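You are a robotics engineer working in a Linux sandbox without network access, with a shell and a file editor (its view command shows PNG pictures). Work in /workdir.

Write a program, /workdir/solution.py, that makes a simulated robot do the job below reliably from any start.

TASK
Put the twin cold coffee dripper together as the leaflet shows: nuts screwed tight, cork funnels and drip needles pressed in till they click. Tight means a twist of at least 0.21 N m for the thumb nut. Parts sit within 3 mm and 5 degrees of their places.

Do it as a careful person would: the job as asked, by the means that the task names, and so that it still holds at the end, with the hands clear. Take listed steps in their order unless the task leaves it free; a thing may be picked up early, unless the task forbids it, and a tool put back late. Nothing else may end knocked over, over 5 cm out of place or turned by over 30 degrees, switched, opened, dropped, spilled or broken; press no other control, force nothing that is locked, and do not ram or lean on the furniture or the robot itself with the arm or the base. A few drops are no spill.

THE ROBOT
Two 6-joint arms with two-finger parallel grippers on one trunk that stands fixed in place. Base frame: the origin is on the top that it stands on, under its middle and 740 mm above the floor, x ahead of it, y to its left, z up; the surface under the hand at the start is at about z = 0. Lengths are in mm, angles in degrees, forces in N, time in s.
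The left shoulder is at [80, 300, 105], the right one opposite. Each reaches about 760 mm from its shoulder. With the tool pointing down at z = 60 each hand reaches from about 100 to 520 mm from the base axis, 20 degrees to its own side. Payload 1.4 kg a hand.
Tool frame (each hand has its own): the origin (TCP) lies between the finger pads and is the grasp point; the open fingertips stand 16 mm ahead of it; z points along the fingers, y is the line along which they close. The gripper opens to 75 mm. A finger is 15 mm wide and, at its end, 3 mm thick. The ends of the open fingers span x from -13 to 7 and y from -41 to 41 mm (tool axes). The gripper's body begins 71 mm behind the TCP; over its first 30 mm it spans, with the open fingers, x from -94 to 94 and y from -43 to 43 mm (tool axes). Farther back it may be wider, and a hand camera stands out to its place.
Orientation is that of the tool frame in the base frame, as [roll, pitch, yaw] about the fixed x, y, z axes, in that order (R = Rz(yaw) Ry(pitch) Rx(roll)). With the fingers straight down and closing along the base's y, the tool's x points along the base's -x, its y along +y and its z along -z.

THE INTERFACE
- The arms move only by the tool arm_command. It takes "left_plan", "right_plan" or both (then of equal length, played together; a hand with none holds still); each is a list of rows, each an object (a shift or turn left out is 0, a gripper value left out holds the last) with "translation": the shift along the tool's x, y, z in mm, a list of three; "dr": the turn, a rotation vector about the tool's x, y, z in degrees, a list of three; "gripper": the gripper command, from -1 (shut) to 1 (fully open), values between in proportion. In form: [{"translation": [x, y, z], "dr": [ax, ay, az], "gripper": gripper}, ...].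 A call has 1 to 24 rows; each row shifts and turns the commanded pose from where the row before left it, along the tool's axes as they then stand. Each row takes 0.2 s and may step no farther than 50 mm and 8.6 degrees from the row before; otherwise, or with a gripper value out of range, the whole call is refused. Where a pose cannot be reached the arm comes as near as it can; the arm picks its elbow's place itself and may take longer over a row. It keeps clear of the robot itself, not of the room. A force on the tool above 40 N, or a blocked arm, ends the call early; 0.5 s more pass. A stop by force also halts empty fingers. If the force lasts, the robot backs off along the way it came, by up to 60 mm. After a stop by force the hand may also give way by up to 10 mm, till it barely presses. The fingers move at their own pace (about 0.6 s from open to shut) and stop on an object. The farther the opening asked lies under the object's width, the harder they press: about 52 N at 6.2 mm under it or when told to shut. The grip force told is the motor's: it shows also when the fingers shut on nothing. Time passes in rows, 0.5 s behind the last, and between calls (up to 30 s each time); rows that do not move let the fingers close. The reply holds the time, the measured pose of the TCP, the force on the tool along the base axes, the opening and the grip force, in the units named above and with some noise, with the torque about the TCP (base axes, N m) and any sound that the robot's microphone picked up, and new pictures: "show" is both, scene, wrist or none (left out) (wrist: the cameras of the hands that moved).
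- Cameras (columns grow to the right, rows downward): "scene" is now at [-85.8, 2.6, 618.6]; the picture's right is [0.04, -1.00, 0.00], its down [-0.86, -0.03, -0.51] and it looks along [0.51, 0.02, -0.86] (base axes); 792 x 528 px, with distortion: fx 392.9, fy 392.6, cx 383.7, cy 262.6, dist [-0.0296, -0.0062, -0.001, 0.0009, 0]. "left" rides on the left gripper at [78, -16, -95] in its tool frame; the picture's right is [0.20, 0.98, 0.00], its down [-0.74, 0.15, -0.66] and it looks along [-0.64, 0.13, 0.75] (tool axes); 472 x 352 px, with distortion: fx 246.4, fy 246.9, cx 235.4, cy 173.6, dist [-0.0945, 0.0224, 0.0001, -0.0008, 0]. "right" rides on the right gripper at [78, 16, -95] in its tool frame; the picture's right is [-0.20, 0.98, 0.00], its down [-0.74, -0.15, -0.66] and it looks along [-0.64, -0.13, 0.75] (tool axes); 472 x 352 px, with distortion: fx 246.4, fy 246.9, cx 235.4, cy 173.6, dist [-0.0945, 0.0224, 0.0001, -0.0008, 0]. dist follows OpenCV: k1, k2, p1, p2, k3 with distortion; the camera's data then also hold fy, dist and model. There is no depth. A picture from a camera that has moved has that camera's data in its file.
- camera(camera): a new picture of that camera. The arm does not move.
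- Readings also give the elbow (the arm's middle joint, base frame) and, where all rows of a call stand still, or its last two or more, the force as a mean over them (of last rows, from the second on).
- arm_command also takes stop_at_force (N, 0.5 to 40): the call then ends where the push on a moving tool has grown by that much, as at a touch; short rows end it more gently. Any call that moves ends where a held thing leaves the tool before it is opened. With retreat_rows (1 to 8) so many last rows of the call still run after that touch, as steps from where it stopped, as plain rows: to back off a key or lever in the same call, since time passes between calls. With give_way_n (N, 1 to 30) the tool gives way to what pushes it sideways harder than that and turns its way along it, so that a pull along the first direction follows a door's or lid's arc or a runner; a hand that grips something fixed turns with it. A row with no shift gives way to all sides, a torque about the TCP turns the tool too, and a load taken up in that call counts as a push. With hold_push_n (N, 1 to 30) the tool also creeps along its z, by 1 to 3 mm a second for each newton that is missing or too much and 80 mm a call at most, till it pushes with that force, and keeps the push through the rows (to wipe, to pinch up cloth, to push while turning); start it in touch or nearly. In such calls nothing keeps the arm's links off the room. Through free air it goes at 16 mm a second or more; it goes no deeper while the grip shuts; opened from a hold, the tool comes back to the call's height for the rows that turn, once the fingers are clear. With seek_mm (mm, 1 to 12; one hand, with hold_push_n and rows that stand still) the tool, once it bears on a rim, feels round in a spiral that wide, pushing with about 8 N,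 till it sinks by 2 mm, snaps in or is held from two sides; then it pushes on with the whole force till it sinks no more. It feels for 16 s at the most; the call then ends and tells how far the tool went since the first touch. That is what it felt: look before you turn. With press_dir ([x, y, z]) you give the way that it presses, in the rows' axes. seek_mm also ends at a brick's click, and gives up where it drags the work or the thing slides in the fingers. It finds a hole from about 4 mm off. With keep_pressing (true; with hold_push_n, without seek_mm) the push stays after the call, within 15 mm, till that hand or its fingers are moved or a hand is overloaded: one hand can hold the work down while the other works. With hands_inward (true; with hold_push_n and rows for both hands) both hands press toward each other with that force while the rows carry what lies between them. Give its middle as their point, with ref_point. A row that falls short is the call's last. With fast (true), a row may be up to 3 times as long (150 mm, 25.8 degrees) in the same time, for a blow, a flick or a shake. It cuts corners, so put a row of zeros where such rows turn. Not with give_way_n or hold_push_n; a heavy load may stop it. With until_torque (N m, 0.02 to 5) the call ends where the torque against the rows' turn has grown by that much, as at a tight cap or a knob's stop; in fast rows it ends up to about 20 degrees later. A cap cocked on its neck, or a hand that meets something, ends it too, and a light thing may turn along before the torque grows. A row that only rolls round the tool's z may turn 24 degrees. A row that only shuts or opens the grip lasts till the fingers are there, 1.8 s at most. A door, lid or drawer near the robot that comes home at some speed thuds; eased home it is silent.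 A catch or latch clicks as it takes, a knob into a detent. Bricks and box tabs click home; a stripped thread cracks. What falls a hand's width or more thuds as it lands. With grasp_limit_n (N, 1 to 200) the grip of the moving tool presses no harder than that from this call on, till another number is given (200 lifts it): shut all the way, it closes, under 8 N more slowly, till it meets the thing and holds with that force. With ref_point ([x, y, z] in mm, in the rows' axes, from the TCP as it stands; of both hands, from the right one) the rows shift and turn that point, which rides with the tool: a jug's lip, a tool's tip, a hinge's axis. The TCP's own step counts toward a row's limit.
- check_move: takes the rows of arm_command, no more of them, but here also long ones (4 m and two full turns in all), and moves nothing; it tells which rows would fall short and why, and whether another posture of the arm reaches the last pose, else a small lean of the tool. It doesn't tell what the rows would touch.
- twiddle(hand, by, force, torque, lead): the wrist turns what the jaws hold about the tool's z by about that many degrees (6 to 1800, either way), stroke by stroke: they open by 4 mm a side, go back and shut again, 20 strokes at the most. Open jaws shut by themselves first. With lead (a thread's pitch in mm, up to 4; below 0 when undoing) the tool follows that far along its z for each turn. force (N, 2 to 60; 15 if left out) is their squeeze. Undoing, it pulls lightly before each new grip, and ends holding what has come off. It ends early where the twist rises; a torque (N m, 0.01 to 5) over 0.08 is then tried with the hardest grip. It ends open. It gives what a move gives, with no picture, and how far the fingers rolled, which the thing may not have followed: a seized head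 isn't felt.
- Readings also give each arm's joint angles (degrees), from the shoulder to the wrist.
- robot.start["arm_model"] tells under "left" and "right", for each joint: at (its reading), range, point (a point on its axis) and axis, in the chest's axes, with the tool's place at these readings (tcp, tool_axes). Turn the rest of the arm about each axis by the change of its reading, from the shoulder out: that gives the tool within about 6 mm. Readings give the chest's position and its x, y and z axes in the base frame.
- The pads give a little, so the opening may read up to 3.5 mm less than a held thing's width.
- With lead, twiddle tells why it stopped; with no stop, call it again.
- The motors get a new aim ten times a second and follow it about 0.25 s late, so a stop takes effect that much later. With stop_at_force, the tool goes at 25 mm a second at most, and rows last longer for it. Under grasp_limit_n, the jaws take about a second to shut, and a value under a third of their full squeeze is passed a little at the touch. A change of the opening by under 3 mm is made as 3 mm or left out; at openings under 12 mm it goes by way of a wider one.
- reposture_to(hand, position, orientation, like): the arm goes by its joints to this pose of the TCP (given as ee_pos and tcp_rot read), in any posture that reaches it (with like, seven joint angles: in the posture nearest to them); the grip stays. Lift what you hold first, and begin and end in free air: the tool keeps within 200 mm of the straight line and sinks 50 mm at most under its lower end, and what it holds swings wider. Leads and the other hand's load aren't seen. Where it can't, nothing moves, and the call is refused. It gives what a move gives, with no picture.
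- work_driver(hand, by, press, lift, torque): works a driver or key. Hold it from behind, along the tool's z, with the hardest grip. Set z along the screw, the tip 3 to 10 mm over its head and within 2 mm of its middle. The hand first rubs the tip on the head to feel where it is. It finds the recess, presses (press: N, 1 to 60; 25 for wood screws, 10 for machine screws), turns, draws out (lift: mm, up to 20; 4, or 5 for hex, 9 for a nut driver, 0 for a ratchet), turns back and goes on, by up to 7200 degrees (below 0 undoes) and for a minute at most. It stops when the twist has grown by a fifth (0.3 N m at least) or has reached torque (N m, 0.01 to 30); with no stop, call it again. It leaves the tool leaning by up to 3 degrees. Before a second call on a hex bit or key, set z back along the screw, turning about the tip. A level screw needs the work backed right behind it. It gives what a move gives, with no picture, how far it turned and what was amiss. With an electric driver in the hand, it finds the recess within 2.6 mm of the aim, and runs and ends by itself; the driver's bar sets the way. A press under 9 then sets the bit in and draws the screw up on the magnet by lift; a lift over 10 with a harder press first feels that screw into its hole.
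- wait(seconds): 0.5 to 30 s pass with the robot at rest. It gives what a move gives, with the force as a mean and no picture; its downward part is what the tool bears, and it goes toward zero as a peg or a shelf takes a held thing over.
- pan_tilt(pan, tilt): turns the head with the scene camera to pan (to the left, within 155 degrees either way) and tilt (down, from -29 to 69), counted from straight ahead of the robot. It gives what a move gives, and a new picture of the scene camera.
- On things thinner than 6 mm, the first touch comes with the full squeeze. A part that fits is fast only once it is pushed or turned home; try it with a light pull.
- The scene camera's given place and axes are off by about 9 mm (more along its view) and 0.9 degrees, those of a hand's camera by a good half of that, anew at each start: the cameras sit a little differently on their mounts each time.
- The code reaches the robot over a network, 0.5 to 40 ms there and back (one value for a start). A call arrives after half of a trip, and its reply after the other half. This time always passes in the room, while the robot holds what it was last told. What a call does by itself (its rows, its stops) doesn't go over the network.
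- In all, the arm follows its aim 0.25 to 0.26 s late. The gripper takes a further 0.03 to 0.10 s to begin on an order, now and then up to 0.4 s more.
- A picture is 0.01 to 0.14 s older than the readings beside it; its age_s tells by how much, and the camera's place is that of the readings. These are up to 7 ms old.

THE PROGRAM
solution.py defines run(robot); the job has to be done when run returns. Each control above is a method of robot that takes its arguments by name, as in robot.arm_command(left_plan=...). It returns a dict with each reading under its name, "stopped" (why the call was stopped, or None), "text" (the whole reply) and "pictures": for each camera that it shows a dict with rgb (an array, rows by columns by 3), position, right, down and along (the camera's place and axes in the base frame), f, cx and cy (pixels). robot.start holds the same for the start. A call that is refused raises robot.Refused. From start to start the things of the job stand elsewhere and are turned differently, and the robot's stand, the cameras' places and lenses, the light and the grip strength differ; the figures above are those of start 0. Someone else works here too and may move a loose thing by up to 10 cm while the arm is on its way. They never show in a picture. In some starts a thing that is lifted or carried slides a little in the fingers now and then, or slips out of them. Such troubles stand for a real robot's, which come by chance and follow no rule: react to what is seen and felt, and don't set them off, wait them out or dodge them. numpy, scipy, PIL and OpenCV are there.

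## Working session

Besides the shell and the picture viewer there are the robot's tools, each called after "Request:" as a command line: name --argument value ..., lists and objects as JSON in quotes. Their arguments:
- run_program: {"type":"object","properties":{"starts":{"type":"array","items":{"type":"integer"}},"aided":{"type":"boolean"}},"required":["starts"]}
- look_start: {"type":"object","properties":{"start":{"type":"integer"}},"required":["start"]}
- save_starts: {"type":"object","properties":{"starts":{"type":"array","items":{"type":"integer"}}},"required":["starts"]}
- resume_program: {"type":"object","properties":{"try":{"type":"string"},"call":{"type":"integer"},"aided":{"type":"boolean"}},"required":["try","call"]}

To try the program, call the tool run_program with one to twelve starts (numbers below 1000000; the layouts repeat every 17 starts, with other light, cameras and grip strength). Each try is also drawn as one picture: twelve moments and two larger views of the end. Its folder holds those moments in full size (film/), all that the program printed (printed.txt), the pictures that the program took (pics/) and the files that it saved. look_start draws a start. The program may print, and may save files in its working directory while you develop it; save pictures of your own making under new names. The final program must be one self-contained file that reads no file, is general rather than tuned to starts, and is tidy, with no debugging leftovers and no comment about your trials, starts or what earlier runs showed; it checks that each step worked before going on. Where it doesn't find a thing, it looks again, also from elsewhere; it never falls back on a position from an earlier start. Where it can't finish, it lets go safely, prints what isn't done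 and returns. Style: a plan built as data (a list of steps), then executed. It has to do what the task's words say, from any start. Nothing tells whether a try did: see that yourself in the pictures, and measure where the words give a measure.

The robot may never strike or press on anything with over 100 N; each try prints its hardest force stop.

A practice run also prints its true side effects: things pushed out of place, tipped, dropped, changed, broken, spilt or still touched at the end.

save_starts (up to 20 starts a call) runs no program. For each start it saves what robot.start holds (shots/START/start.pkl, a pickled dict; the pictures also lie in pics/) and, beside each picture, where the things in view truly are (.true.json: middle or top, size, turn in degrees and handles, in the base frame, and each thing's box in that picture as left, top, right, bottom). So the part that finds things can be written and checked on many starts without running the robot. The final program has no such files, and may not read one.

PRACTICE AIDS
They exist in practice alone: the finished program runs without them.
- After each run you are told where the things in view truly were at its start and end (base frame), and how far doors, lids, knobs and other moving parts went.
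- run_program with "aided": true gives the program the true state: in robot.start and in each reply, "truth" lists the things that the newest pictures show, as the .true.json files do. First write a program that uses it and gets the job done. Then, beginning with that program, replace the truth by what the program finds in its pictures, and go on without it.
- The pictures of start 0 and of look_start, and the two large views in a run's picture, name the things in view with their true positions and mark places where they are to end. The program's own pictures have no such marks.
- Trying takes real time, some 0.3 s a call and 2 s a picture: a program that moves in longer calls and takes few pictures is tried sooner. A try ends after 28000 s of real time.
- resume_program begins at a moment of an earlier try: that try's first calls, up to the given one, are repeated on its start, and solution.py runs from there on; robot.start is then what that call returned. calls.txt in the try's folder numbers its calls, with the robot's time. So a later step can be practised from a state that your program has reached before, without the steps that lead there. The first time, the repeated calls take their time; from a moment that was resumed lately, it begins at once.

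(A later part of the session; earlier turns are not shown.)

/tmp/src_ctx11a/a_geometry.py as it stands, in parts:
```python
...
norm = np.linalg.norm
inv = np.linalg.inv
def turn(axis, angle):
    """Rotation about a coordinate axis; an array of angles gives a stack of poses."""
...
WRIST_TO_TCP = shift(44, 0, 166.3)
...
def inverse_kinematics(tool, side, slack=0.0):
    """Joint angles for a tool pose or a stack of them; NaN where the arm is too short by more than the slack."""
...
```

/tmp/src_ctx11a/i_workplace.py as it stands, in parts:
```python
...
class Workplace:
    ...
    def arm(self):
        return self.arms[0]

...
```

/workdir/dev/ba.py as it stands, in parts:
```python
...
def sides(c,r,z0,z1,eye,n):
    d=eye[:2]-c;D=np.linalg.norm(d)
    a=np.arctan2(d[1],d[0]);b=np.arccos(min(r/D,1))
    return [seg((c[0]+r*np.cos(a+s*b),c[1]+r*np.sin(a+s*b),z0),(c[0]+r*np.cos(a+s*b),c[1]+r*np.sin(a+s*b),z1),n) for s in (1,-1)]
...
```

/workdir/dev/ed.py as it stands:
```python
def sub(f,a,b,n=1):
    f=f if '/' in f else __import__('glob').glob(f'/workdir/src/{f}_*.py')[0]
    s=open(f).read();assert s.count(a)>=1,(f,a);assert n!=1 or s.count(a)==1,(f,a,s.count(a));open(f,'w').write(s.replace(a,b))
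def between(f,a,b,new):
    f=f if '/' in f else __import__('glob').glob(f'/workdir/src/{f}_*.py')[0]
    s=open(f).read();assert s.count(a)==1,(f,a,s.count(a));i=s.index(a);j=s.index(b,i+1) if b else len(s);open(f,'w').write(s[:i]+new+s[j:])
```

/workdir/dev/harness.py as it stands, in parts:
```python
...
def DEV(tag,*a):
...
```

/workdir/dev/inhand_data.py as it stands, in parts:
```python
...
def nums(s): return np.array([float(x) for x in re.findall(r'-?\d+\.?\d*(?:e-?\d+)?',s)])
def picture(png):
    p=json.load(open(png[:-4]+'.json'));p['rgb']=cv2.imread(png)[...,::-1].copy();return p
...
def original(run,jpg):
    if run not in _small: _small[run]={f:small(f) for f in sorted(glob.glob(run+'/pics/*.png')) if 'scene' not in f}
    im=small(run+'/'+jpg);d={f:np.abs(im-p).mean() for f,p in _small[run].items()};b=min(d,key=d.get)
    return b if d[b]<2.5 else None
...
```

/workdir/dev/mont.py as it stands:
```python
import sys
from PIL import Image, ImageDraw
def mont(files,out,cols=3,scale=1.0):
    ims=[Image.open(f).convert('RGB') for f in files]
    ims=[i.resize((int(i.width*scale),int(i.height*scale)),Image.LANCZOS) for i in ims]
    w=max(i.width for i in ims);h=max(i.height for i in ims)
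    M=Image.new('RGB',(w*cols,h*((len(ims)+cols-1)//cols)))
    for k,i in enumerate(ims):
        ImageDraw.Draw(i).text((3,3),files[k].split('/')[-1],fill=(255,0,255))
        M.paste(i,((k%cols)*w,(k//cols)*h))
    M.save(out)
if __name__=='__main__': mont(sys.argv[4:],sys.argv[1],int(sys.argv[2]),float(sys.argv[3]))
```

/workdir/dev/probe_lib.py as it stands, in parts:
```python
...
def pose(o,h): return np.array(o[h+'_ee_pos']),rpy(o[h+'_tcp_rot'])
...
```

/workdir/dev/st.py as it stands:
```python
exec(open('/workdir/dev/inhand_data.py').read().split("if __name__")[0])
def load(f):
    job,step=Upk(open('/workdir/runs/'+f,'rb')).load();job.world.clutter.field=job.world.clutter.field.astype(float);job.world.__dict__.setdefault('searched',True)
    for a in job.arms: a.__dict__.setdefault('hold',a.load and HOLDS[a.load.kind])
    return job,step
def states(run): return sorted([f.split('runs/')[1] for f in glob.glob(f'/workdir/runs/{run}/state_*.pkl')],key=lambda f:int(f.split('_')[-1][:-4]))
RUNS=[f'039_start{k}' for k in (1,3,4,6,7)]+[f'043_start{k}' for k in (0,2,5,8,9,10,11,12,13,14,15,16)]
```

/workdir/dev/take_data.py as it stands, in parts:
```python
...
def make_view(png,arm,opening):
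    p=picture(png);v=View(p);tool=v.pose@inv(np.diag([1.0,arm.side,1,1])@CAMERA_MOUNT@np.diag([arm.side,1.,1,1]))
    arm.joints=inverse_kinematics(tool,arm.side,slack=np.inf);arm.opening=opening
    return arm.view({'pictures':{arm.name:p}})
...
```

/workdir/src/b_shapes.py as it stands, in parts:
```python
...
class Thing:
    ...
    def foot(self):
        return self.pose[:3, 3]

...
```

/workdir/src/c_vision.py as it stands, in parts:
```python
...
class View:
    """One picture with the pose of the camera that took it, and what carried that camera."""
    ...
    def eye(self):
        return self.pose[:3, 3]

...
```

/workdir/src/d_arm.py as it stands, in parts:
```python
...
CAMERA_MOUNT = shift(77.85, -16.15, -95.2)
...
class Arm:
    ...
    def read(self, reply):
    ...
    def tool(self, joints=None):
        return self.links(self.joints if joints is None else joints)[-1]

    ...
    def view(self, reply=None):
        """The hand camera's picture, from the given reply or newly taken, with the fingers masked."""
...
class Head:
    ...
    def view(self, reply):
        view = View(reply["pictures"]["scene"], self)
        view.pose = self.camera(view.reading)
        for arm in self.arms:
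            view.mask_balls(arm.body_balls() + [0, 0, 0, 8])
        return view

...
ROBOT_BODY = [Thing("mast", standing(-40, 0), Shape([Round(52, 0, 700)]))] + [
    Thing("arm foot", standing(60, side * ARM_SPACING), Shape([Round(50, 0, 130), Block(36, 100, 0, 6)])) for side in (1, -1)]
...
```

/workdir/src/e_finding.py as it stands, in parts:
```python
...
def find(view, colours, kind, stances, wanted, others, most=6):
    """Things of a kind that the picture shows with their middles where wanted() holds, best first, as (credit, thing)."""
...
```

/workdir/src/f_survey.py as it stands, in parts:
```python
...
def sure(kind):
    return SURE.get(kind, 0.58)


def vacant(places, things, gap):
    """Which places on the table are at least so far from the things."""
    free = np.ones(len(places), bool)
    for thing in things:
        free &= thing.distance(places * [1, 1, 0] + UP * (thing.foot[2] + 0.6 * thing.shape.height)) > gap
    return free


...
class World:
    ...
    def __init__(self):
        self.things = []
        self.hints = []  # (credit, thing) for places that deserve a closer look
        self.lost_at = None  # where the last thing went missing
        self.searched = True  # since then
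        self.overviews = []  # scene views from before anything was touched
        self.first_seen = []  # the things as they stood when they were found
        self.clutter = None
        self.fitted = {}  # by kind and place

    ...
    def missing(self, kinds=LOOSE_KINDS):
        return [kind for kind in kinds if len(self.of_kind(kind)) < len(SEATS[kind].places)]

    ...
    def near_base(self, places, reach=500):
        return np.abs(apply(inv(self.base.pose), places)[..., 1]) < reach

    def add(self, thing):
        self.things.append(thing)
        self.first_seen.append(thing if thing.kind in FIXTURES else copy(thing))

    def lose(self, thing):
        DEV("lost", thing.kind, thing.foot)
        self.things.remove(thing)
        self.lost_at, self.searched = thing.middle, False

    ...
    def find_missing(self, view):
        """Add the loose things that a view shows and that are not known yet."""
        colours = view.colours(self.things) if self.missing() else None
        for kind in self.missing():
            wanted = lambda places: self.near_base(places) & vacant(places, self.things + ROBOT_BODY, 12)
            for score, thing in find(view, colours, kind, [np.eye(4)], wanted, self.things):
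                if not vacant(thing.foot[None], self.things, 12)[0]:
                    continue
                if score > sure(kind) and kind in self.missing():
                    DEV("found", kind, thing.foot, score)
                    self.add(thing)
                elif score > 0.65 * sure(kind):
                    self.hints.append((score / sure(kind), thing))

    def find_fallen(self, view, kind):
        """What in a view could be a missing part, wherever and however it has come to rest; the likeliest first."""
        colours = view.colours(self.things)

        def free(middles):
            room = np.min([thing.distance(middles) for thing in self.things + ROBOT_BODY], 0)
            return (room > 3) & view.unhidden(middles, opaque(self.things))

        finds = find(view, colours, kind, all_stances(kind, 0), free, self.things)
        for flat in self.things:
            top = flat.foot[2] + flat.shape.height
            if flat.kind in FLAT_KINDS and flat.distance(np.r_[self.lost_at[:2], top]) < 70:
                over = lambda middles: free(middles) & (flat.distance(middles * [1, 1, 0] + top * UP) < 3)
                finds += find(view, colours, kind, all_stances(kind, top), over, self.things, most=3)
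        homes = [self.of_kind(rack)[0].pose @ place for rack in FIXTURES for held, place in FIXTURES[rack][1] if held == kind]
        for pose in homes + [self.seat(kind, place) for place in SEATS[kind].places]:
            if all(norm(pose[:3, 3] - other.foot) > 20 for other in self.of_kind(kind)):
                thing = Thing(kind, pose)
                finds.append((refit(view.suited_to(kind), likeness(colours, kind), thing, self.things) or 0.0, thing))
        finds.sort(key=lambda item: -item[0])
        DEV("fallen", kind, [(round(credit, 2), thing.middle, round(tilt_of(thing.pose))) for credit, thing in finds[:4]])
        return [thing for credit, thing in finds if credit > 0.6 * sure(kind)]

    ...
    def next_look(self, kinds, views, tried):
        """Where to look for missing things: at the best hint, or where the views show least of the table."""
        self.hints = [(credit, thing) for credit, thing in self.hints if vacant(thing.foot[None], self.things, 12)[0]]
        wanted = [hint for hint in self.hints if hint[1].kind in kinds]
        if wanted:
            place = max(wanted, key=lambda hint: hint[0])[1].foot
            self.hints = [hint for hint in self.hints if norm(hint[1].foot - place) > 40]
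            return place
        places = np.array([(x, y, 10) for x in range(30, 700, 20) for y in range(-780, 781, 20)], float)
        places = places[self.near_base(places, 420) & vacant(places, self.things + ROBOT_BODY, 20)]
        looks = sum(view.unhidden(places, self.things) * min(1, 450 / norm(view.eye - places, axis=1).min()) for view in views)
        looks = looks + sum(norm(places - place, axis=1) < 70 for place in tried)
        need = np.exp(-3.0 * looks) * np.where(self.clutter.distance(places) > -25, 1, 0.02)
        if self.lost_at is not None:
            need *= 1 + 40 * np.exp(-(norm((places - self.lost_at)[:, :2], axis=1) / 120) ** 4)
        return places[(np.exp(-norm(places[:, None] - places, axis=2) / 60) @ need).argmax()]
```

View /tmp/m.png

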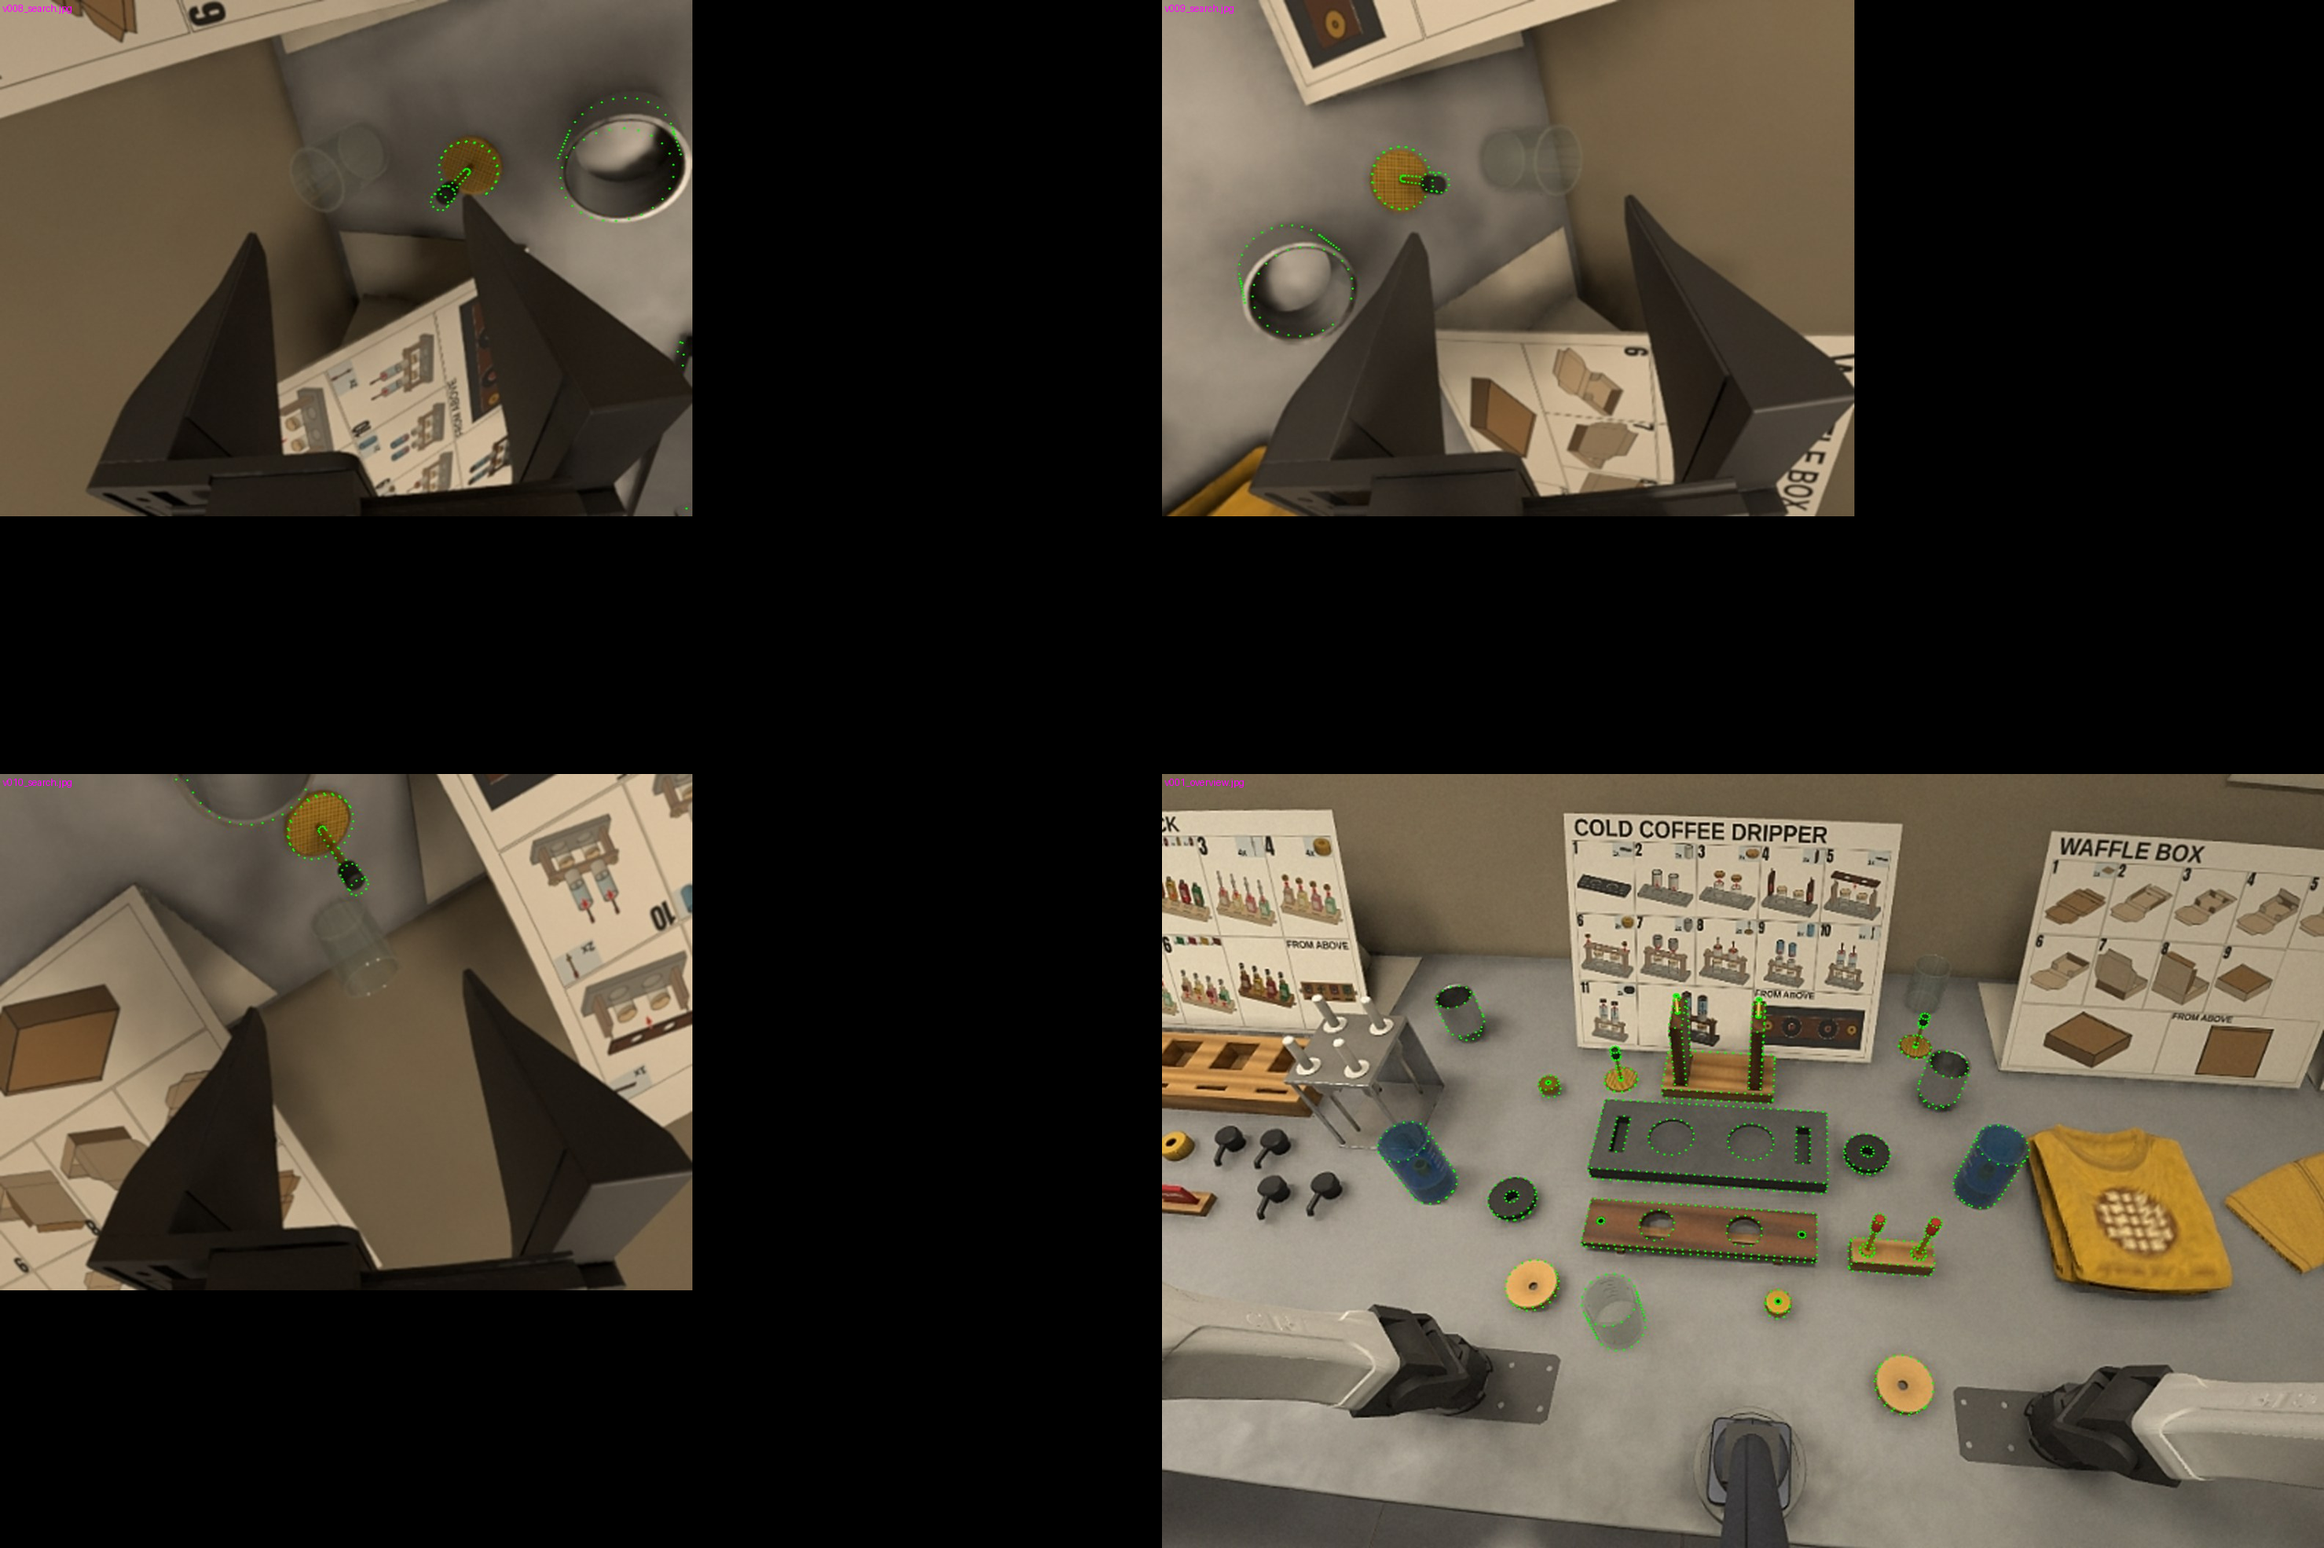

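```bash
cd /workdir; python3 - <<'E'
exec(open('/workdir/dev/ed.py').read())
sub('f','''        self.hints = []  # (credit, thing) for places that deserve a closer look''','''        self.hints = []  # (credit, thing, eye) for places that deserve a closer look''')
sub('f','''        self.lost_at, self.searched = thing.middle, False''','''        self.lost_at, self.searched, self.hints = thing.middle, False, []''')
between('f','''        """Add the loose things that a view shows and that are not known yet."""''','    def find_fallen','''        """Add the loose things that a view shows and that are not known yet; a faint one has to be seen from two sides."""
        colours = view.colours(self.things) if self.missing() else None
        for kind in self.missing():
            wanted = lambda places: self.near_base(places) & vacant(places, self.things + ROBOT_BODY, 12)
            for credit, thing in find(view, colours, kind, [np.eye(4)], wanted, self.things):
                if credit < 0.6 * sure(kind) or not vacant(thing.foot[None], self.things, 12)[0]:
                    continue
                hinted = any(other.kind == kind and norm(other.foot - thing.foot) < 12 and norm(eye - view.eye) > 80 for _, other, eye in self.hints)
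                if (hinted or credit > sure(kind)) and kind in self.missing():
                    DEV("found", kind, thing.foot, credit)
                    self.add(thing)
                else:
                    self.hints.append((credit / sure(kind), thing, view.eye))

''')
between('f','''        self.hints = [(credit, thing) for credit''','''        places = np.array([(x, y, 10) for x in range(30, 700''','''        for _, thing, _ in sorted(self.hints, key=lambda hint: -hint[0]):
            if thing.kind in kinds and vacant(thing.foot[None], self.things, 12)[0] and all(norm(place - thing.foot) > 40 for place in tried):
                return thing.foot
''')
E
cd runs/047_start18;  grep -v "^  #" log.txt | sed -n '/STEP fit the right cork/,$p' | cut -c1-150 | grep -v "thing \|route" | head -60; grep "thing base\|thing cork\|errors" log.txt
```

```text
STEP fit the right cork state_103.pkl sim 266.6 real 352
take cork [ 623.04 -217.07   -0.  ] right 39.19 22.0 -10.0 to [374.06  22.84  89.5 ] 0.0
review cork [ 623.04 -217.07   -0.  ] [ 0.05 -3.99  0.  ] 0.61
   pic v042_approach.jpg
review cork [ 623.09 -221.06   -0.  ] [30.55 -2.35  0.  ] 0.14
lost cork [ 623.09 -221.06   -0.  ]
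   pic v043_look.jpg
search ['cork'] [ 623.09 -221.06   15.  ]
found cork [ 621.69 -220.58   -0.  ] 0.86
   pic v044_search.jpg
take cork [ 621.69 -220.58   -0.  ] right 40.49 22.0 -0.0 to [374.06  22.84  89.5 ] 0.0
review cork [ 621.69 -220.58   -0.  ] [-0.2  14.33  0.  ] 0.01
lost cork [ 621.69 -220.58   -0.  ]
   pic v045_approach.jpg
search ['cork'] [ 621.69 -220.58   15.  ]
found cork [ 622.6  -218.82    0.  ] 0.87
   pic v046_search.jpg
take cork [ 622.6  -218.82    0.  ] right 36.81 22.0 -20.0 to [374.06  22.84  89.5 ] 0.0
review cork [ 622.6  -218.82    0.  ] [ 1.03 -3.34  0.  ] 0.6
   pic v047_approach.jpg
review cork [ 623.62 -222.16    0.  ] [4.67 8.3  0.  ] 0.02
lost cork [ 623.62 -222.16    0.  ]
   pic v048_look.jpg
search ['cork'] [ 623.62 -222.16   15.  ]
found cork [ 621.49 -220.52   -0.  ] 0.84
   pic v049_search.jpg
take cork [ 621.49 -220.52   -0.  ] right 34.53 22.0 30.0 to [374.06  22.84  89.5 ] 0.0
review cork [ 621.49 -220.52   -0.  ] [ 1.27 -1.24  0.  ] 0.5
   pic v050_approach.jpg
review cork [ 622.76 -221.77   -0.  ] [-6.94 -8.68  0.  ] 0.01
lost cork [ 622.76 -221.77   -0.  ]
   pic v051_look.jpg
search ['cork'] [ 622.76 -221.77   15.  ]
found cork [ 621.77 -220.76   -0.  ] 0.86
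   pic v052_search.jpg
take cork [ 621.77 -220.76   -0.  ] right 33.63 22.0 -10.0 to [374.06  22.84  89.5 ] 0.0
review cork [ 621.77 -220.76   -0.  ] [ 0.28 16.77  0.  ] 0.01
lost cork [ 621.77 -220.76   -0.  ]
   pic v053_approach.jpg
search ['cork'] [ 621.77 -220.76   15.  ]
TROUBLE fit the right cork there is no free way for the arm
STEP fit the right cork state_128.pkl sim 374.2 real 478
search ['cork'] [ 621.77 -220.76   15.  ]
found cork [ 623.32 -219.55    0.  ] 0.85
   pic v054_search.jpg
take cork [ 623.32 -219.55    0.  ] right 32.82 22.0 20.0 to [374.06  22.84  89.5 ] 0.0
review cork [ 623.32 -219.55    0.  ] [-13.57 -11.18   0.  ] 0.01
lost cork [ 623.32 -219.55    0.  ]
   pic v055_approach.jpg
search ['cork'] [ 623.32 -219.55   15.  ]
found cork [ 612.64 -223.85    0.  ] 0.81
   pic v056_search.jpg
take cork [ 612.64 -223.85    0.  ] right 44.18 22.0 -0.0 to [374.06  22.84  89.5 ] 0.0
review cork [ 612.64 -223.85    0.  ] [14.08  1.88  0.  ] 0.58
   pic v057_approach.jpg
take cork [ 626.72 -221.97    0.  ] right 29.15 22.0 -0.0 to [374.06  22.84  89.5 ] 0.0
review cork [ 626.72 -221.97    0.  ] [-3.79 -0.38  0.  ] 0.71
   pic v058_approach.jpg
review cork [ 622.93 -222.35    0.  ] [7.5  0.73 0.  ] 0.5
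pinpoint [-0.08 -0.02  0.11]
   thing base [374.05  72.84   0.  ] 0.0
   thing cork [288.01 278.81   0.  ] -0.0
   thing cork [ 623.04 -217.07   -0.  ] 0.0
   errors left [ -0.2   -0.21  -0.11  -3.51  -1.38   1.   -10.16   0.86   0.63  -0.21  -0.43  -0.13  -0.    -0.    -0.02  -0.07  -0.83  -0.68  -0.71]
   errors right [-0.2   0.21  0.09  4.28 -0.36 -1.14 22.66 -0.3   1.27 -0.54 -0.42 -0.13  0.    0.   -0.1   0.01 -0.55  0.66  1.81]
```

```bash
cd /workdir/runs/047_start18; python3 ../../dev/mont.py /tmp/m.png 3 0.6 v042_approach.jpg v043_look.jpg v044_search.jpg v045_approach.jpg v047_approach.jpg v048_look.jpg
```

```text
(no output)
```

View /tmp/m.png

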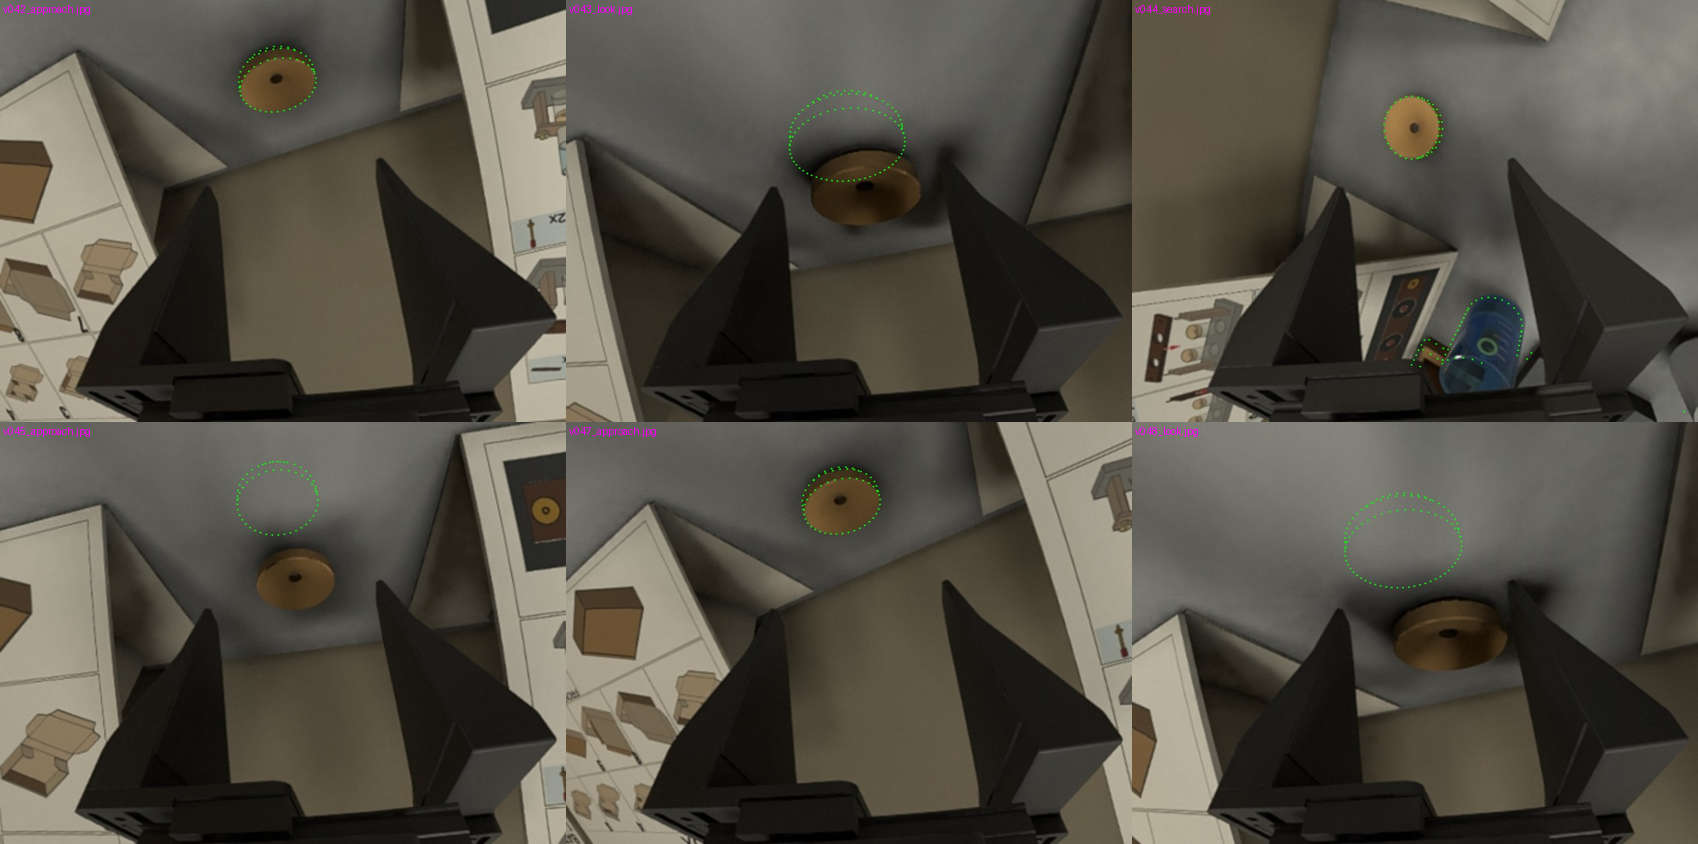

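```bash
cd /workdir/runs/047_start18; sed -n '/STEP fit the right cork/,$p' log.txt | cut -c1-200 | head -30; cat > /tmp/q.py <<'E'
exec(open('/workdir/dev/take_data.py').read().split("if __name__")[0])
job,step=load('047_start18/state_103.pkl');arm=[a for a in job.arms if a.name=='right'][0]
run='/workdir/runs/047_start18'
for j in 'v042_approach.jpg v043_look.jpg v044_search.jpg v045_approach.jpg v047_approach.jpg v048_look.jpg'.split():
    p=original(run,j);v=make_view(p,arm,74.8);m=json.load(open(p[:-4]+'.json'));print(j,os.path.basename(p),arm.joints,arm.tool()[:3,3],m.get('age_s'))
E
python3 /tmp/q.py; sed -n 103,108p calls.txt | cut -c1-400
```

```text
STEP fit the right cork state_103.pkl sim 266.6 real 352
route 3 [135.  20.  55.  75.   0.   0.]
  #104 arm_command left t=272.4 real=4.8 rows=24 F=[-1.2, -5.1, -5.3] w=25.4 
  #105 arm_command left t=275.1 real=3.4 rows=11 F=[4.4, -3.5, -4.9] w=25.4 
take cork [ 623.04 -217.07   -0.  ] right 39.19 22.0 -10.0 to [374.06  22.84  89.5 ] 0.0
route 3 [11.17 29.83 68.73 45.16  7.78 20.77]
  #106 arm_command right t=280.6 real=5.0 rows=24 F=[-1.2, -2.1, -2.9] w=74.8 
  #107 arm_command right t=283.4 real=3.3 rows=11 F=[-3.8, -0.8, -1.2] w=74.8 
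review cork [ 623.04 -217.07   -0.  ] [ 0.05 -3.99  0.  ] 0.61
   pic v042_approach.jpg
  #108 arm_command right t=285.7 real=3.0 rows=8 F=[-10.5, -2.3, -2.4] w=74.8 
review cork [ 623.09 -221.06   -0.  ] [30.55 -2.35  0.  ] 0.14
lost cork [ 623.09 -221.06   -0.  ]
   pic v043_look.jpg
  #109 arm_command right t=287.8 real=2.5 rows=7 F=[5.1, 0.7, 2.6] w=74.8 
search ['cork'] [ 623.09 -221.06   15.  ]
route 6 [ 24.43  21.68  82.66  47.07  27.61 -95.58]
  #110 arm_command right t=294.9 real=6.3 rows=24 F=[0.6, 0.1, -1.0] w=74.8 
  #111 arm_command right t=298.4 real=4.1 rows=15 F=[-3.2, -1.6, -1.7] w=74.8 
found cork [ 621.69 -220.58   -0.  ] 0.86
   pic v044_search.jpg
take cork [ 621.69 -220.58   -0.  ] right 40.49 22.0 -0.0 to [374.06  22.84  89.5 ] 0.0
route 4 [ 9.33 49.94 31.86 70.89  3.18  9.72]
  #112 arm_command right t=304.2 real=4.4 rows=24 F=[-3.4, -0.8, -4.7] w=74.8 
  #113 arm_command right t=306.4 real=2.8 rows=8 F=[-9.9, -1.6, -3.7] w=74.8 
review cork [ 621.69 -220.58   -0.  ] [-0.2  14.33  0.  ] 0.01
lost cork [ 621.69 -220.58   -0.  ]
   pic v045_approach.jpg
search ['cork'] [ 621.69 -220.58   15.  ]
route 2 [ 28.73  43.09  47.59  75.07  34.44 -68.41]
v042_approach.jpg 135_right.png [11.25 28.61 70.16 44.65  7.45 20.42] [ 563.97 -211.92  126.4 ] 0.019
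v043_look.jpg 136_right.png [ 9.76 55.95 37.91 58.83  7.02 19.45] [ 616.6  -216.34   50.31] 0.048
v044_search.jpg 140_right.png [ 24.49  21.13  83.35  47.32  27.09 -95.01] [ 541.04 -217.54  158.24] 0.028
v045_approach.jpg 143_right.png [ 9.72 49.37 32.28 69.77  2.96  9.39] [ 587.55 -216.18  127.71] 0.023
v047_approach.jpg 145_right.png [12.6  31.49 65.29 48.53 11.97 31.18] [ 569.42 -205.1   126.68] 0.022
v048_look.jpg 146_right.png [10.1  58.06 32.57 61.78 10.64 29.42] [ 623.49 -215.71   56.99] 0.019
103 266.6 s arm_command
104 272.4 s arm_command
105 275.1 s arm_command
106 280.6 s arm_command
107 283.4 s arm_command
108 285.7 s arm_command
```

```bash
cd /workdir; export OMP_NUM_THREADS=1; cat > /tmp/q.py <<'E'
exec(open('/workdir/dev/take_data.py').read().split("if __name__")[0])
out=[]
for run in sorted(glob.glob('/workdir/runs/047_*')+glob.glob('/workdir/runs/043_*')):
    L=open(run+'/log.txt').read().splitlines();kind=None
    for i,l in enumerate(L):
        if l.startswith('take '): kind=l.split()[1];foot=nums(l.split(']')[0])[:3];rev=None
        if l.startswith('  #') and 'F=[' in l: F=nums(l.split('F=')[1])[:3]
        if l.startswith('review') and kind and l.split()[1]==kind and norm(nums(l)[:3]-foot)<25: rev=nums(l)
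        if l.startswith('   pic') and ('approach' in l or 'look' in l) and rev is not None:
            p=original(run,l.split()[1])
            if p:
                side=1 if 'left' in os.path.basename(p) else -1;v=View(picture(p));tool=v.pose@inv(np.diag([1.0,side,1,1])@CAMERA_MOUNT@np.diag([side,1.,1,1]));q=inverse_kinematics(tool,side,slack=np.inf)
                out.append((q[2],run[-11:],l.split()[1],kind,q,rev[3:5],rev[6:],F))
            rev=None
for o in sorted(out,key=lambda o:o[0])[:32]: print(*o[1:4],o[4].round(),o[5].round(),o[6],o[7])
E
python3 /tmp/q.py; python3 -c "
import pickle;s=pickle.load(open('/workdir/shots/0/start.pkl','rb'));print([(j['range'],j['at']) for j in s['arm_model']['right']['joints']] if 'joints' in s['arm_model']['right'] else s['arm_model']['right'])"
```

```text
043_start16 v136_approach.jpg tank [-43.  54.  17.  77. -30. -46.] [51. -1.] [0.47] [-4.   2.3 -1.2]
/043_start0 v051_look.jpg leg [40. 54. 24. 75. 18. 31.] [ 3. -0.] [0.61] [0.7 0.8 0.5]
043_start10 v076_look.jpg nut [78. 65. 26. 47. -8. -8.] [-3. -0.] [0.73] [-0.9 -6.3 -0.7]
043_start15 v088_approach.jpg nut [ 66.  54.  26.  79. -35. -55.] [-1. -1.] [0.88] [-1.2 -3.4 -1.1]
047_start25 v200_look.jpg lid [-54.  65.  27.  63. -31. -48.] [-3. -0.] [0.43] [-1.1 -0.1  0.4]
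043_start15 v089_approach.jpg nut [ 66.  54.  27.  79. -35. -55.] [-1.  0.] [0.86] [3.4 5.1 2.1]
047_start18 v070_approach.jpg cork [10. 52. 27. 71. -0.  0.] [-5.  8.] [0.01] [-7.3 -1.1 -3.6]
047_start18 v055_approach.jpg cork [  7.  53.  27.  72.  -5. -11.] [-14. -11.] [0.01] [-3.1  0.  -2.6]
/043_start2 v122_look.jpg cup [ 13.  57.  28.  79. -22. -53.] [0. 3.] [0.59] [-3.8 -1.1 -1.2]
047_start18 v076_look.jpg cork [  8.  60.  28.  63.  -8. -19.] [4. 8.] [0.02] [-8.8 -2.6 -1.8]
/043_start2 v156_look.jpg tank [-61.  59.  30.  49.   8.   7.] [-0. -4.] [0.56] [-2.2  3.9 -0.7]
043_start14 v036_look.jpg cork [-30.  62.  31.  46. -11. -17.] [-1.  2.] [0.48] [-4.9  0.1  1.5]
047_start18 v053_approach.jpg cork [11. 50. 31. 71.  7. 20.] [ 0. 17.] [0.01] [-9.5 -2.  -4.8]
047_start18 v065_look.jpg cork [11. 58. 32. 61.  7. 21.] [3. 4.] [0.02] [-9.7 -1.9 -1. ]
047_start18 v045_approach.jpg cork [10. 49. 32. 70.  3.  9.] [-0. 14.] [0.01] [-9.9 -1.6 -3.7]
047_start18 v048_look.jpg cork [10. 58. 33. 62. 11. 29.] [5. 8.] [0.02] [-10.1  -1.9  -0.8]
047_start17 v051_look.jpg leg [40. 51. 33. 70. 18. 31.] [-3.  0.] [0.58] [-7.7 -7.2 -3.3]
047_start18 v062_look.jpg cork [10. 58. 33. 60. -0.  1.] [-15.   8.] [0.03] [-10.4  -0.7  -2.4]
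047_start21 v053_look.jpg leg [34. 50. 33. 76. 12. 34.] [-1. -0.] [0.61] [-1.2  0.1  0.3]
047_start18 v073_look.jpg cork [  9.  58.  34.  59.  -5. -10.] [13. -0.] [0.02] [-10.9  -2.5  -2.9]
047_start18 v068_look.jpg cork [10. 58. 34. 60.  4. 11.] [ 4. 16.] [0.03] [-10.6  -2.1  -2.4]
047_start21 v116_approach.jpg nut [ 68.  49.  34.  71. -15. -27.] [-3. -1.] [0.73] [-2.1 -5.2 -2.3]
047_start21 v117_look.jpg nut [ 70.  58.  35.  60. -14. -25.] [-3.  2.] [0.73] [-2.1 -5.9 -0.5]
047_start23 v029_approach.jpg flask [63. 42. 35. 77.  0.  0.] [-0.  2.] [0.28] [-2.3 -4.1 -2.3]
047_start18 v051_look.jpg cork [  7.  57.  36.  60.  -9. -21.] [-7. -9.] [0.01] [-10.8  -1.3  -2.4]
047_start23 v032_look.jpg flask [ 60.  47.  36.  75. -13. -39.] [-4. -1.] [0.31] [ -3.8 -10.4   6.6]
043_start10 v050_approach.jpg leg [39. 37. 36. 81. 18. 37.] [ 2. -2.] [0.59] [-0.6 -0.9 -1.2]
043_start16 v034_look.jpg cork [-42.  56.  37.  79.   0. -24.] [ 3. -1.] [0.81] [ 0.1 -1.9  0.4]
043_start11 v051_look.jpg leg [41. 48. 37. 68. 24. 34.] [1. 0.] [0.56] [1.  0.7 1.8]
047_start18 v043_look.jpg cork [10. 56. 38. 59.  7. 19.] [31. -2.] [0.14] [-10.5  -2.3  -2.4]
043_start16 v078_approach.jpg nut [ 71.  49.  38.  66. -33. -51.] [ 1. -0.] [0.86] [-2.  -6.5 -3.8]
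043_start15 v090_look.jpg nut [ 72.  58.  38.  59. -33. -48.] [-1. -2.] [0.59] [0.5 0.8 0.4]
{'at': [0.47, 26.21, 0.0, 73.5, 81.84, 89.59, -0.3], 'range': [[-148.0, 173.0], [-88.0, 118.0], [0.0, 0.0], [2.0, 175.0], [-88.0, 88.0], [2.0, 178.0], [-118.0, 118.0]], 'point': [[60.0, -300.0, -40.9], [80.0, -299.8, 0.0], [80.0, -299.8, 0.0], [196.6, -298.9, 236.9], [448.2, -296.8, 254.7], [485.7, -296.5, 179.7], [445.2, -296.6, 145.5]], 'axis': [[0.0, 0.0, 1.0], [-0.0082, 1.0, 0.0], [0.0, 0.0, 0.0], [-0.0082, 1.0, 0.0], [-0.0082, 1.0, 0.0], [-0.9996, -0.0081, 0.0271], [-0.0272, 0.0069, -0.9996]], 'slides': [False, False, False, False, False, False, False], 'tcp': [397.7, -296.3, 15.7], 'tool_axes': [[-0.9995, -0.0133, 0.0271], [-0.0131, 0.9999, 0.0072], [-0.0272, 0.0069, -0.9996]]}
```

```bash
cd /workdir; export OMP_NUM_THREADS=1; cat > /tmp/q.py <<'E'
exec(open('/workdir/dev/take_data.py').read().split("if __name__")[0])
out=[]
def reach(tool,side):
    wrist=(tool@inv(WRIST_TO_TCP))[:3,3]-[60,side*300,0];waist=np.degrees(np.arctan2(wrist[1],wrist[0]));rest=turn(Z,-waist)@tool
    pitch=np.arctan2(rest[0,2],rest[2,2])%(2*np.pi);return np.hypot(np.hypot(*wrist[:2])-20-74*np.sin(pitch),wrist[2]-105.1-74*np.cos(pitch))
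for run in sorted(glob.glob('/workdir/runs/047_*')+glob.glob('/workdir/runs/043_*')):
    L=open(run+'/log.txt').read().splitlines();kind=None;st=states(run.split('/')[-1])
    if not st: continue
    job,_=load(st[0]);A={a.side:a for a in job.arms}
    for i,l in enumerate(L):
        if l.startswith('take '): kind=l.split()[1];foot=nums(l.split(']')[0])[:3];rev=None
        if l.startswith('  #') and 'F=[' in l: F=nums(l.split('F=')[1])[:3]
        if l.startswith('review') and kind and l.split()[1]==kind and norm(nums(l)[:3]-foot)<25: rev=nums(l)
        if l.startswith('   pic') and ('approach' in l or 'look' in l) and rev is not None:
            p=original(run,l.split()[1])
            if p:
                side=1 if 'left' in os.path.basename(p) else -1;v=View(picture(p));tool=v.pose@inv(np.diag([1.0,side,1,1])@CAMERA_MOUNT@np.diag([side,1.,1,1]));q=inverse_kinematics(tool,side,slack=np.inf)
                out.append((-reach(A[side].tool(q),side),run[-11:],l.split()[1][:6],kind,round(reach(tool,side)),q[2].round(),A[side].errors[[3,4,6,7,8]].round(),rev[3:5].round(),rev[6:],F))
            rev=None
for o in sorted(out,key=lambda o:o[0])[:42]: print(round(-o[0]),*o[1:])
E
python3 /tmp/q.py
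```

```text
533 047_start18 v076_l cork 512 28.0 [ 4. -0. 23. -0.  1.] [4. 8.] [0.02] [-8.8 -2.6 -1.8]
532 047_start18 v070_a cork 513 27.0 [ 4. -0. 23. -0.  1.] [-5.  8.] [0.01] [-7.3 -1.1 -3.6]
532 047_start18 v055_a cork 513 27.0 [ 4. -0. 23. -0.  1.] [-14. -11.] [0.01] [-3.1  0.  -2.6]
531 047_start18 v065_l cork 510 32.0 [ 4. -0. 23. -0.  1.] [3. 4.] [0.02] [-9.7 -1.9 -1. ]
530 047_start18 v048_l cork 509 33.0 [ 4. -0. 23. -0.  1.] [5. 8.] [0.02] [-10.1  -1.9  -0.8]
530 047_start18 v062_l cork 509 33.0 [ 4. -0. 23. -0.  1.] [-15.   8.] [0.03] [-10.4  -0.7  -2.4]
530 047_start18 v053_a cork 510 31.0 [ 4. -0. 23. -0.  1.] [ 0. 17.] [0.01] [-9.5 -2.  -4.8]
530 047_start18 v068_l cork 508 34.0 [ 4. -0. 23. -0.  1.] [ 4. 16.] [0.03] [-10.6  -2.1  -2.4]
529 047_start18 v073_l cork 508 34.0 [ 4. -0. 23. -0.  1.] [13. -0.] [0.02] [-10.9  -2.5  -2.9]
529 047_start18 v045_a cork 510 32.0 [ 4. -0. 23. -0.  1.] [-0. 14.] [0.01] [-9.9 -1.6 -3.7]
528 047_start18 v051_l cork 507 36.0 [ 4. -0. 23. -0.  1.] [-7. -9.] [0.01] [-10.8  -1.3  -2.4]
526 047_start18 v043_l cork 505 38.0 [ 4. -0. 23. -0.  1.] [31. -2.] [0.14] [-10.5  -2.3  -2.4]
525 047_start18 v059_l cork 504 39.0 [ 4. -0. 23. -0.  1.] [8. 1.] [0.5] [-8.8 -0.6 -2.3]
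523 043_start14 v036_l cork 510 31.0 [-0. -1. 11. -9.  1.] [-1.  2.] [0.48] [-4.9  0.1  1.5]
522 043_start16 v136_a tank 516 17.0 [ 2. -1. 12. -2. -1.] [51. -1.] [0.47] [-4.   2.3 -1.2]
521 /043_start0 v051_l leg 514 24.0 [ 1.  1. 11. -0.  0.] [ 3. -0.] [0.61] [0.7 0.8 0.5]
520 047_start18 v057_a cork 500 42.0 [ 4. -0. 23. -0.  1.] [14.  2.] [0.58] [-3.1 -0.3 -1.1]
516 047_start21 v053_l leg 509 33.0 [1. 0. 7. 4. 1.] [-1. -0.] [0.61] [-1.2  0.1  0.3]
516 047_start17 v051_l leg 509 33.0 [ 1.  1. 12. -1.  1.] [-3.  0.] [0.58] [-7.7 -7.2 -3.3]
516 043_start15 v088_a nut 513 26.0 [-1.  0. -2.  4.  2.] [-1. -1.] [0.88] [-1.2 -3.4 -1.1]
515 043_start15 v089_a nut 513 27.0 [-1.  0. -2.  4.  2.] [-1.  0.] [0.86] [3.4 5.1 2.1]
514 047_start21 v116_a nut 508 34.0 [1. 0. 7. 4. 1.] [-3. -1.] [0.73] [-2.1 -5.2 -2.3]
514 047_start17 v160_l tank 503 40.0 [ 1.  1. 12. -1.  1.] [-4.  1.] [0.5] [-6.3  0.  -1.8]
513 043_start16 v034_l cork 506 37.0 [ 2. -1. 12. -2. -1.] [ 3. -1.] [0.81] [ 0.1 -1.9  0.4]
513 047_start21 v117_l nut 507 35.0 [1. 0. 7. 4. 1.] [-3.  2.] [0.73] [-2.1 -5.9 -0.5]
512 047_start23 v032_l flask 507 36.0 [ 2.  0.  8.  3. -0.] [-4. -1.] [0.31] [ -3.8 -10.4   6.6]
512 043_start16 v078_a nut 505 38.0 [ 4. -0. 10.  4.  0.] [ 1. -0.] [0.86] [-2.  -6.5 -3.8]
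512 047_start23 v029_a flask 507 35.0 [ 2.  0.  8.  3. -0.] [-0.  2.] [0.28] [-2.3 -4.1 -2.3]
511 /043_start2 v156_l tank 511 30.0 [-1. -2. -8. -4.  1.] [-0. -4.] [0.56] [-2.2  3.9 -0.7]
510 043_start16 v079_l nut 503 40.0 [ 4. -0. 10.  4.  0.] [-4. -0.] [0.02] [-1.2 -5.1 -0.6]
509 047_start25 v200_l lid 513 27.0 [-3. -2. -8. -0. -0.] [-3. -0.] [0.43] [-1.1 -0.1  0.4]
508 043_start15 v090_l nut 505 38.0 [-1.  0. -2.  4.  2.] [-1. -2.] [0.59] [0.5 0.8 0.4]
507 047_start18 v079_l cork 486 53.0 [ 4. -0. 23. -0.  1.] [-1.  1.] [0.48] [-0.5 -0.2 -0.3]
507 043_start10 v076_l nut 513 26.0 [ 1. -0.  5. -9.  1.] [-3. -0.] [0.73] [-0.9 -6.3 -0.7]
507 047_start26 v218_l lid 502 41.0 [ 1. -3.  9. -2.  0.] [-0. -1.] [0.48] [-6.1 -2.7 -0.1]
507 047_start18 v020_l flask 502 41.0 [ 4. -0. 23. -0.  1.] [-4.  1.] [0.28] [-0.5 -6.2 -1.3]
506 /043_start2 v122_l cup 512 28.0 [-1. -2. -8. -4.  1.] [0. 3.] [0.59] [-3.8 -1.1 -1.2]
505 043_start10 v050_a leg 507 36.0 [ 1. -0.  5. -9.  1.] [ 2. -2.] [0.59] [-0.6 -0.9 -1.2]
505 047_start26 v143_l tank 499 44.0 [ 1. -3.  9. -2.  0.] [1. 2.] [0.61] [-1.7  2.8 -0.3]
504 047_start21 v098_a nut 498 44.0 [1. 0. 7. 4. 1.] [ 2. -2.] [0.56] [-0.1 -0.5  1.6]
504 047_start18 v078_a cork 485 54.0 [ 4. -0. 23. -0.  1.] [ 2. -1.] [0.62] [-6.4 -2.6 -2.9]
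503 047_start17 v088_a nut 503 40.0 [ 1.  1. 12. -1.  1.] [-1.  1.] [0.69] [ 0.3 -1.9 -0.6]
```

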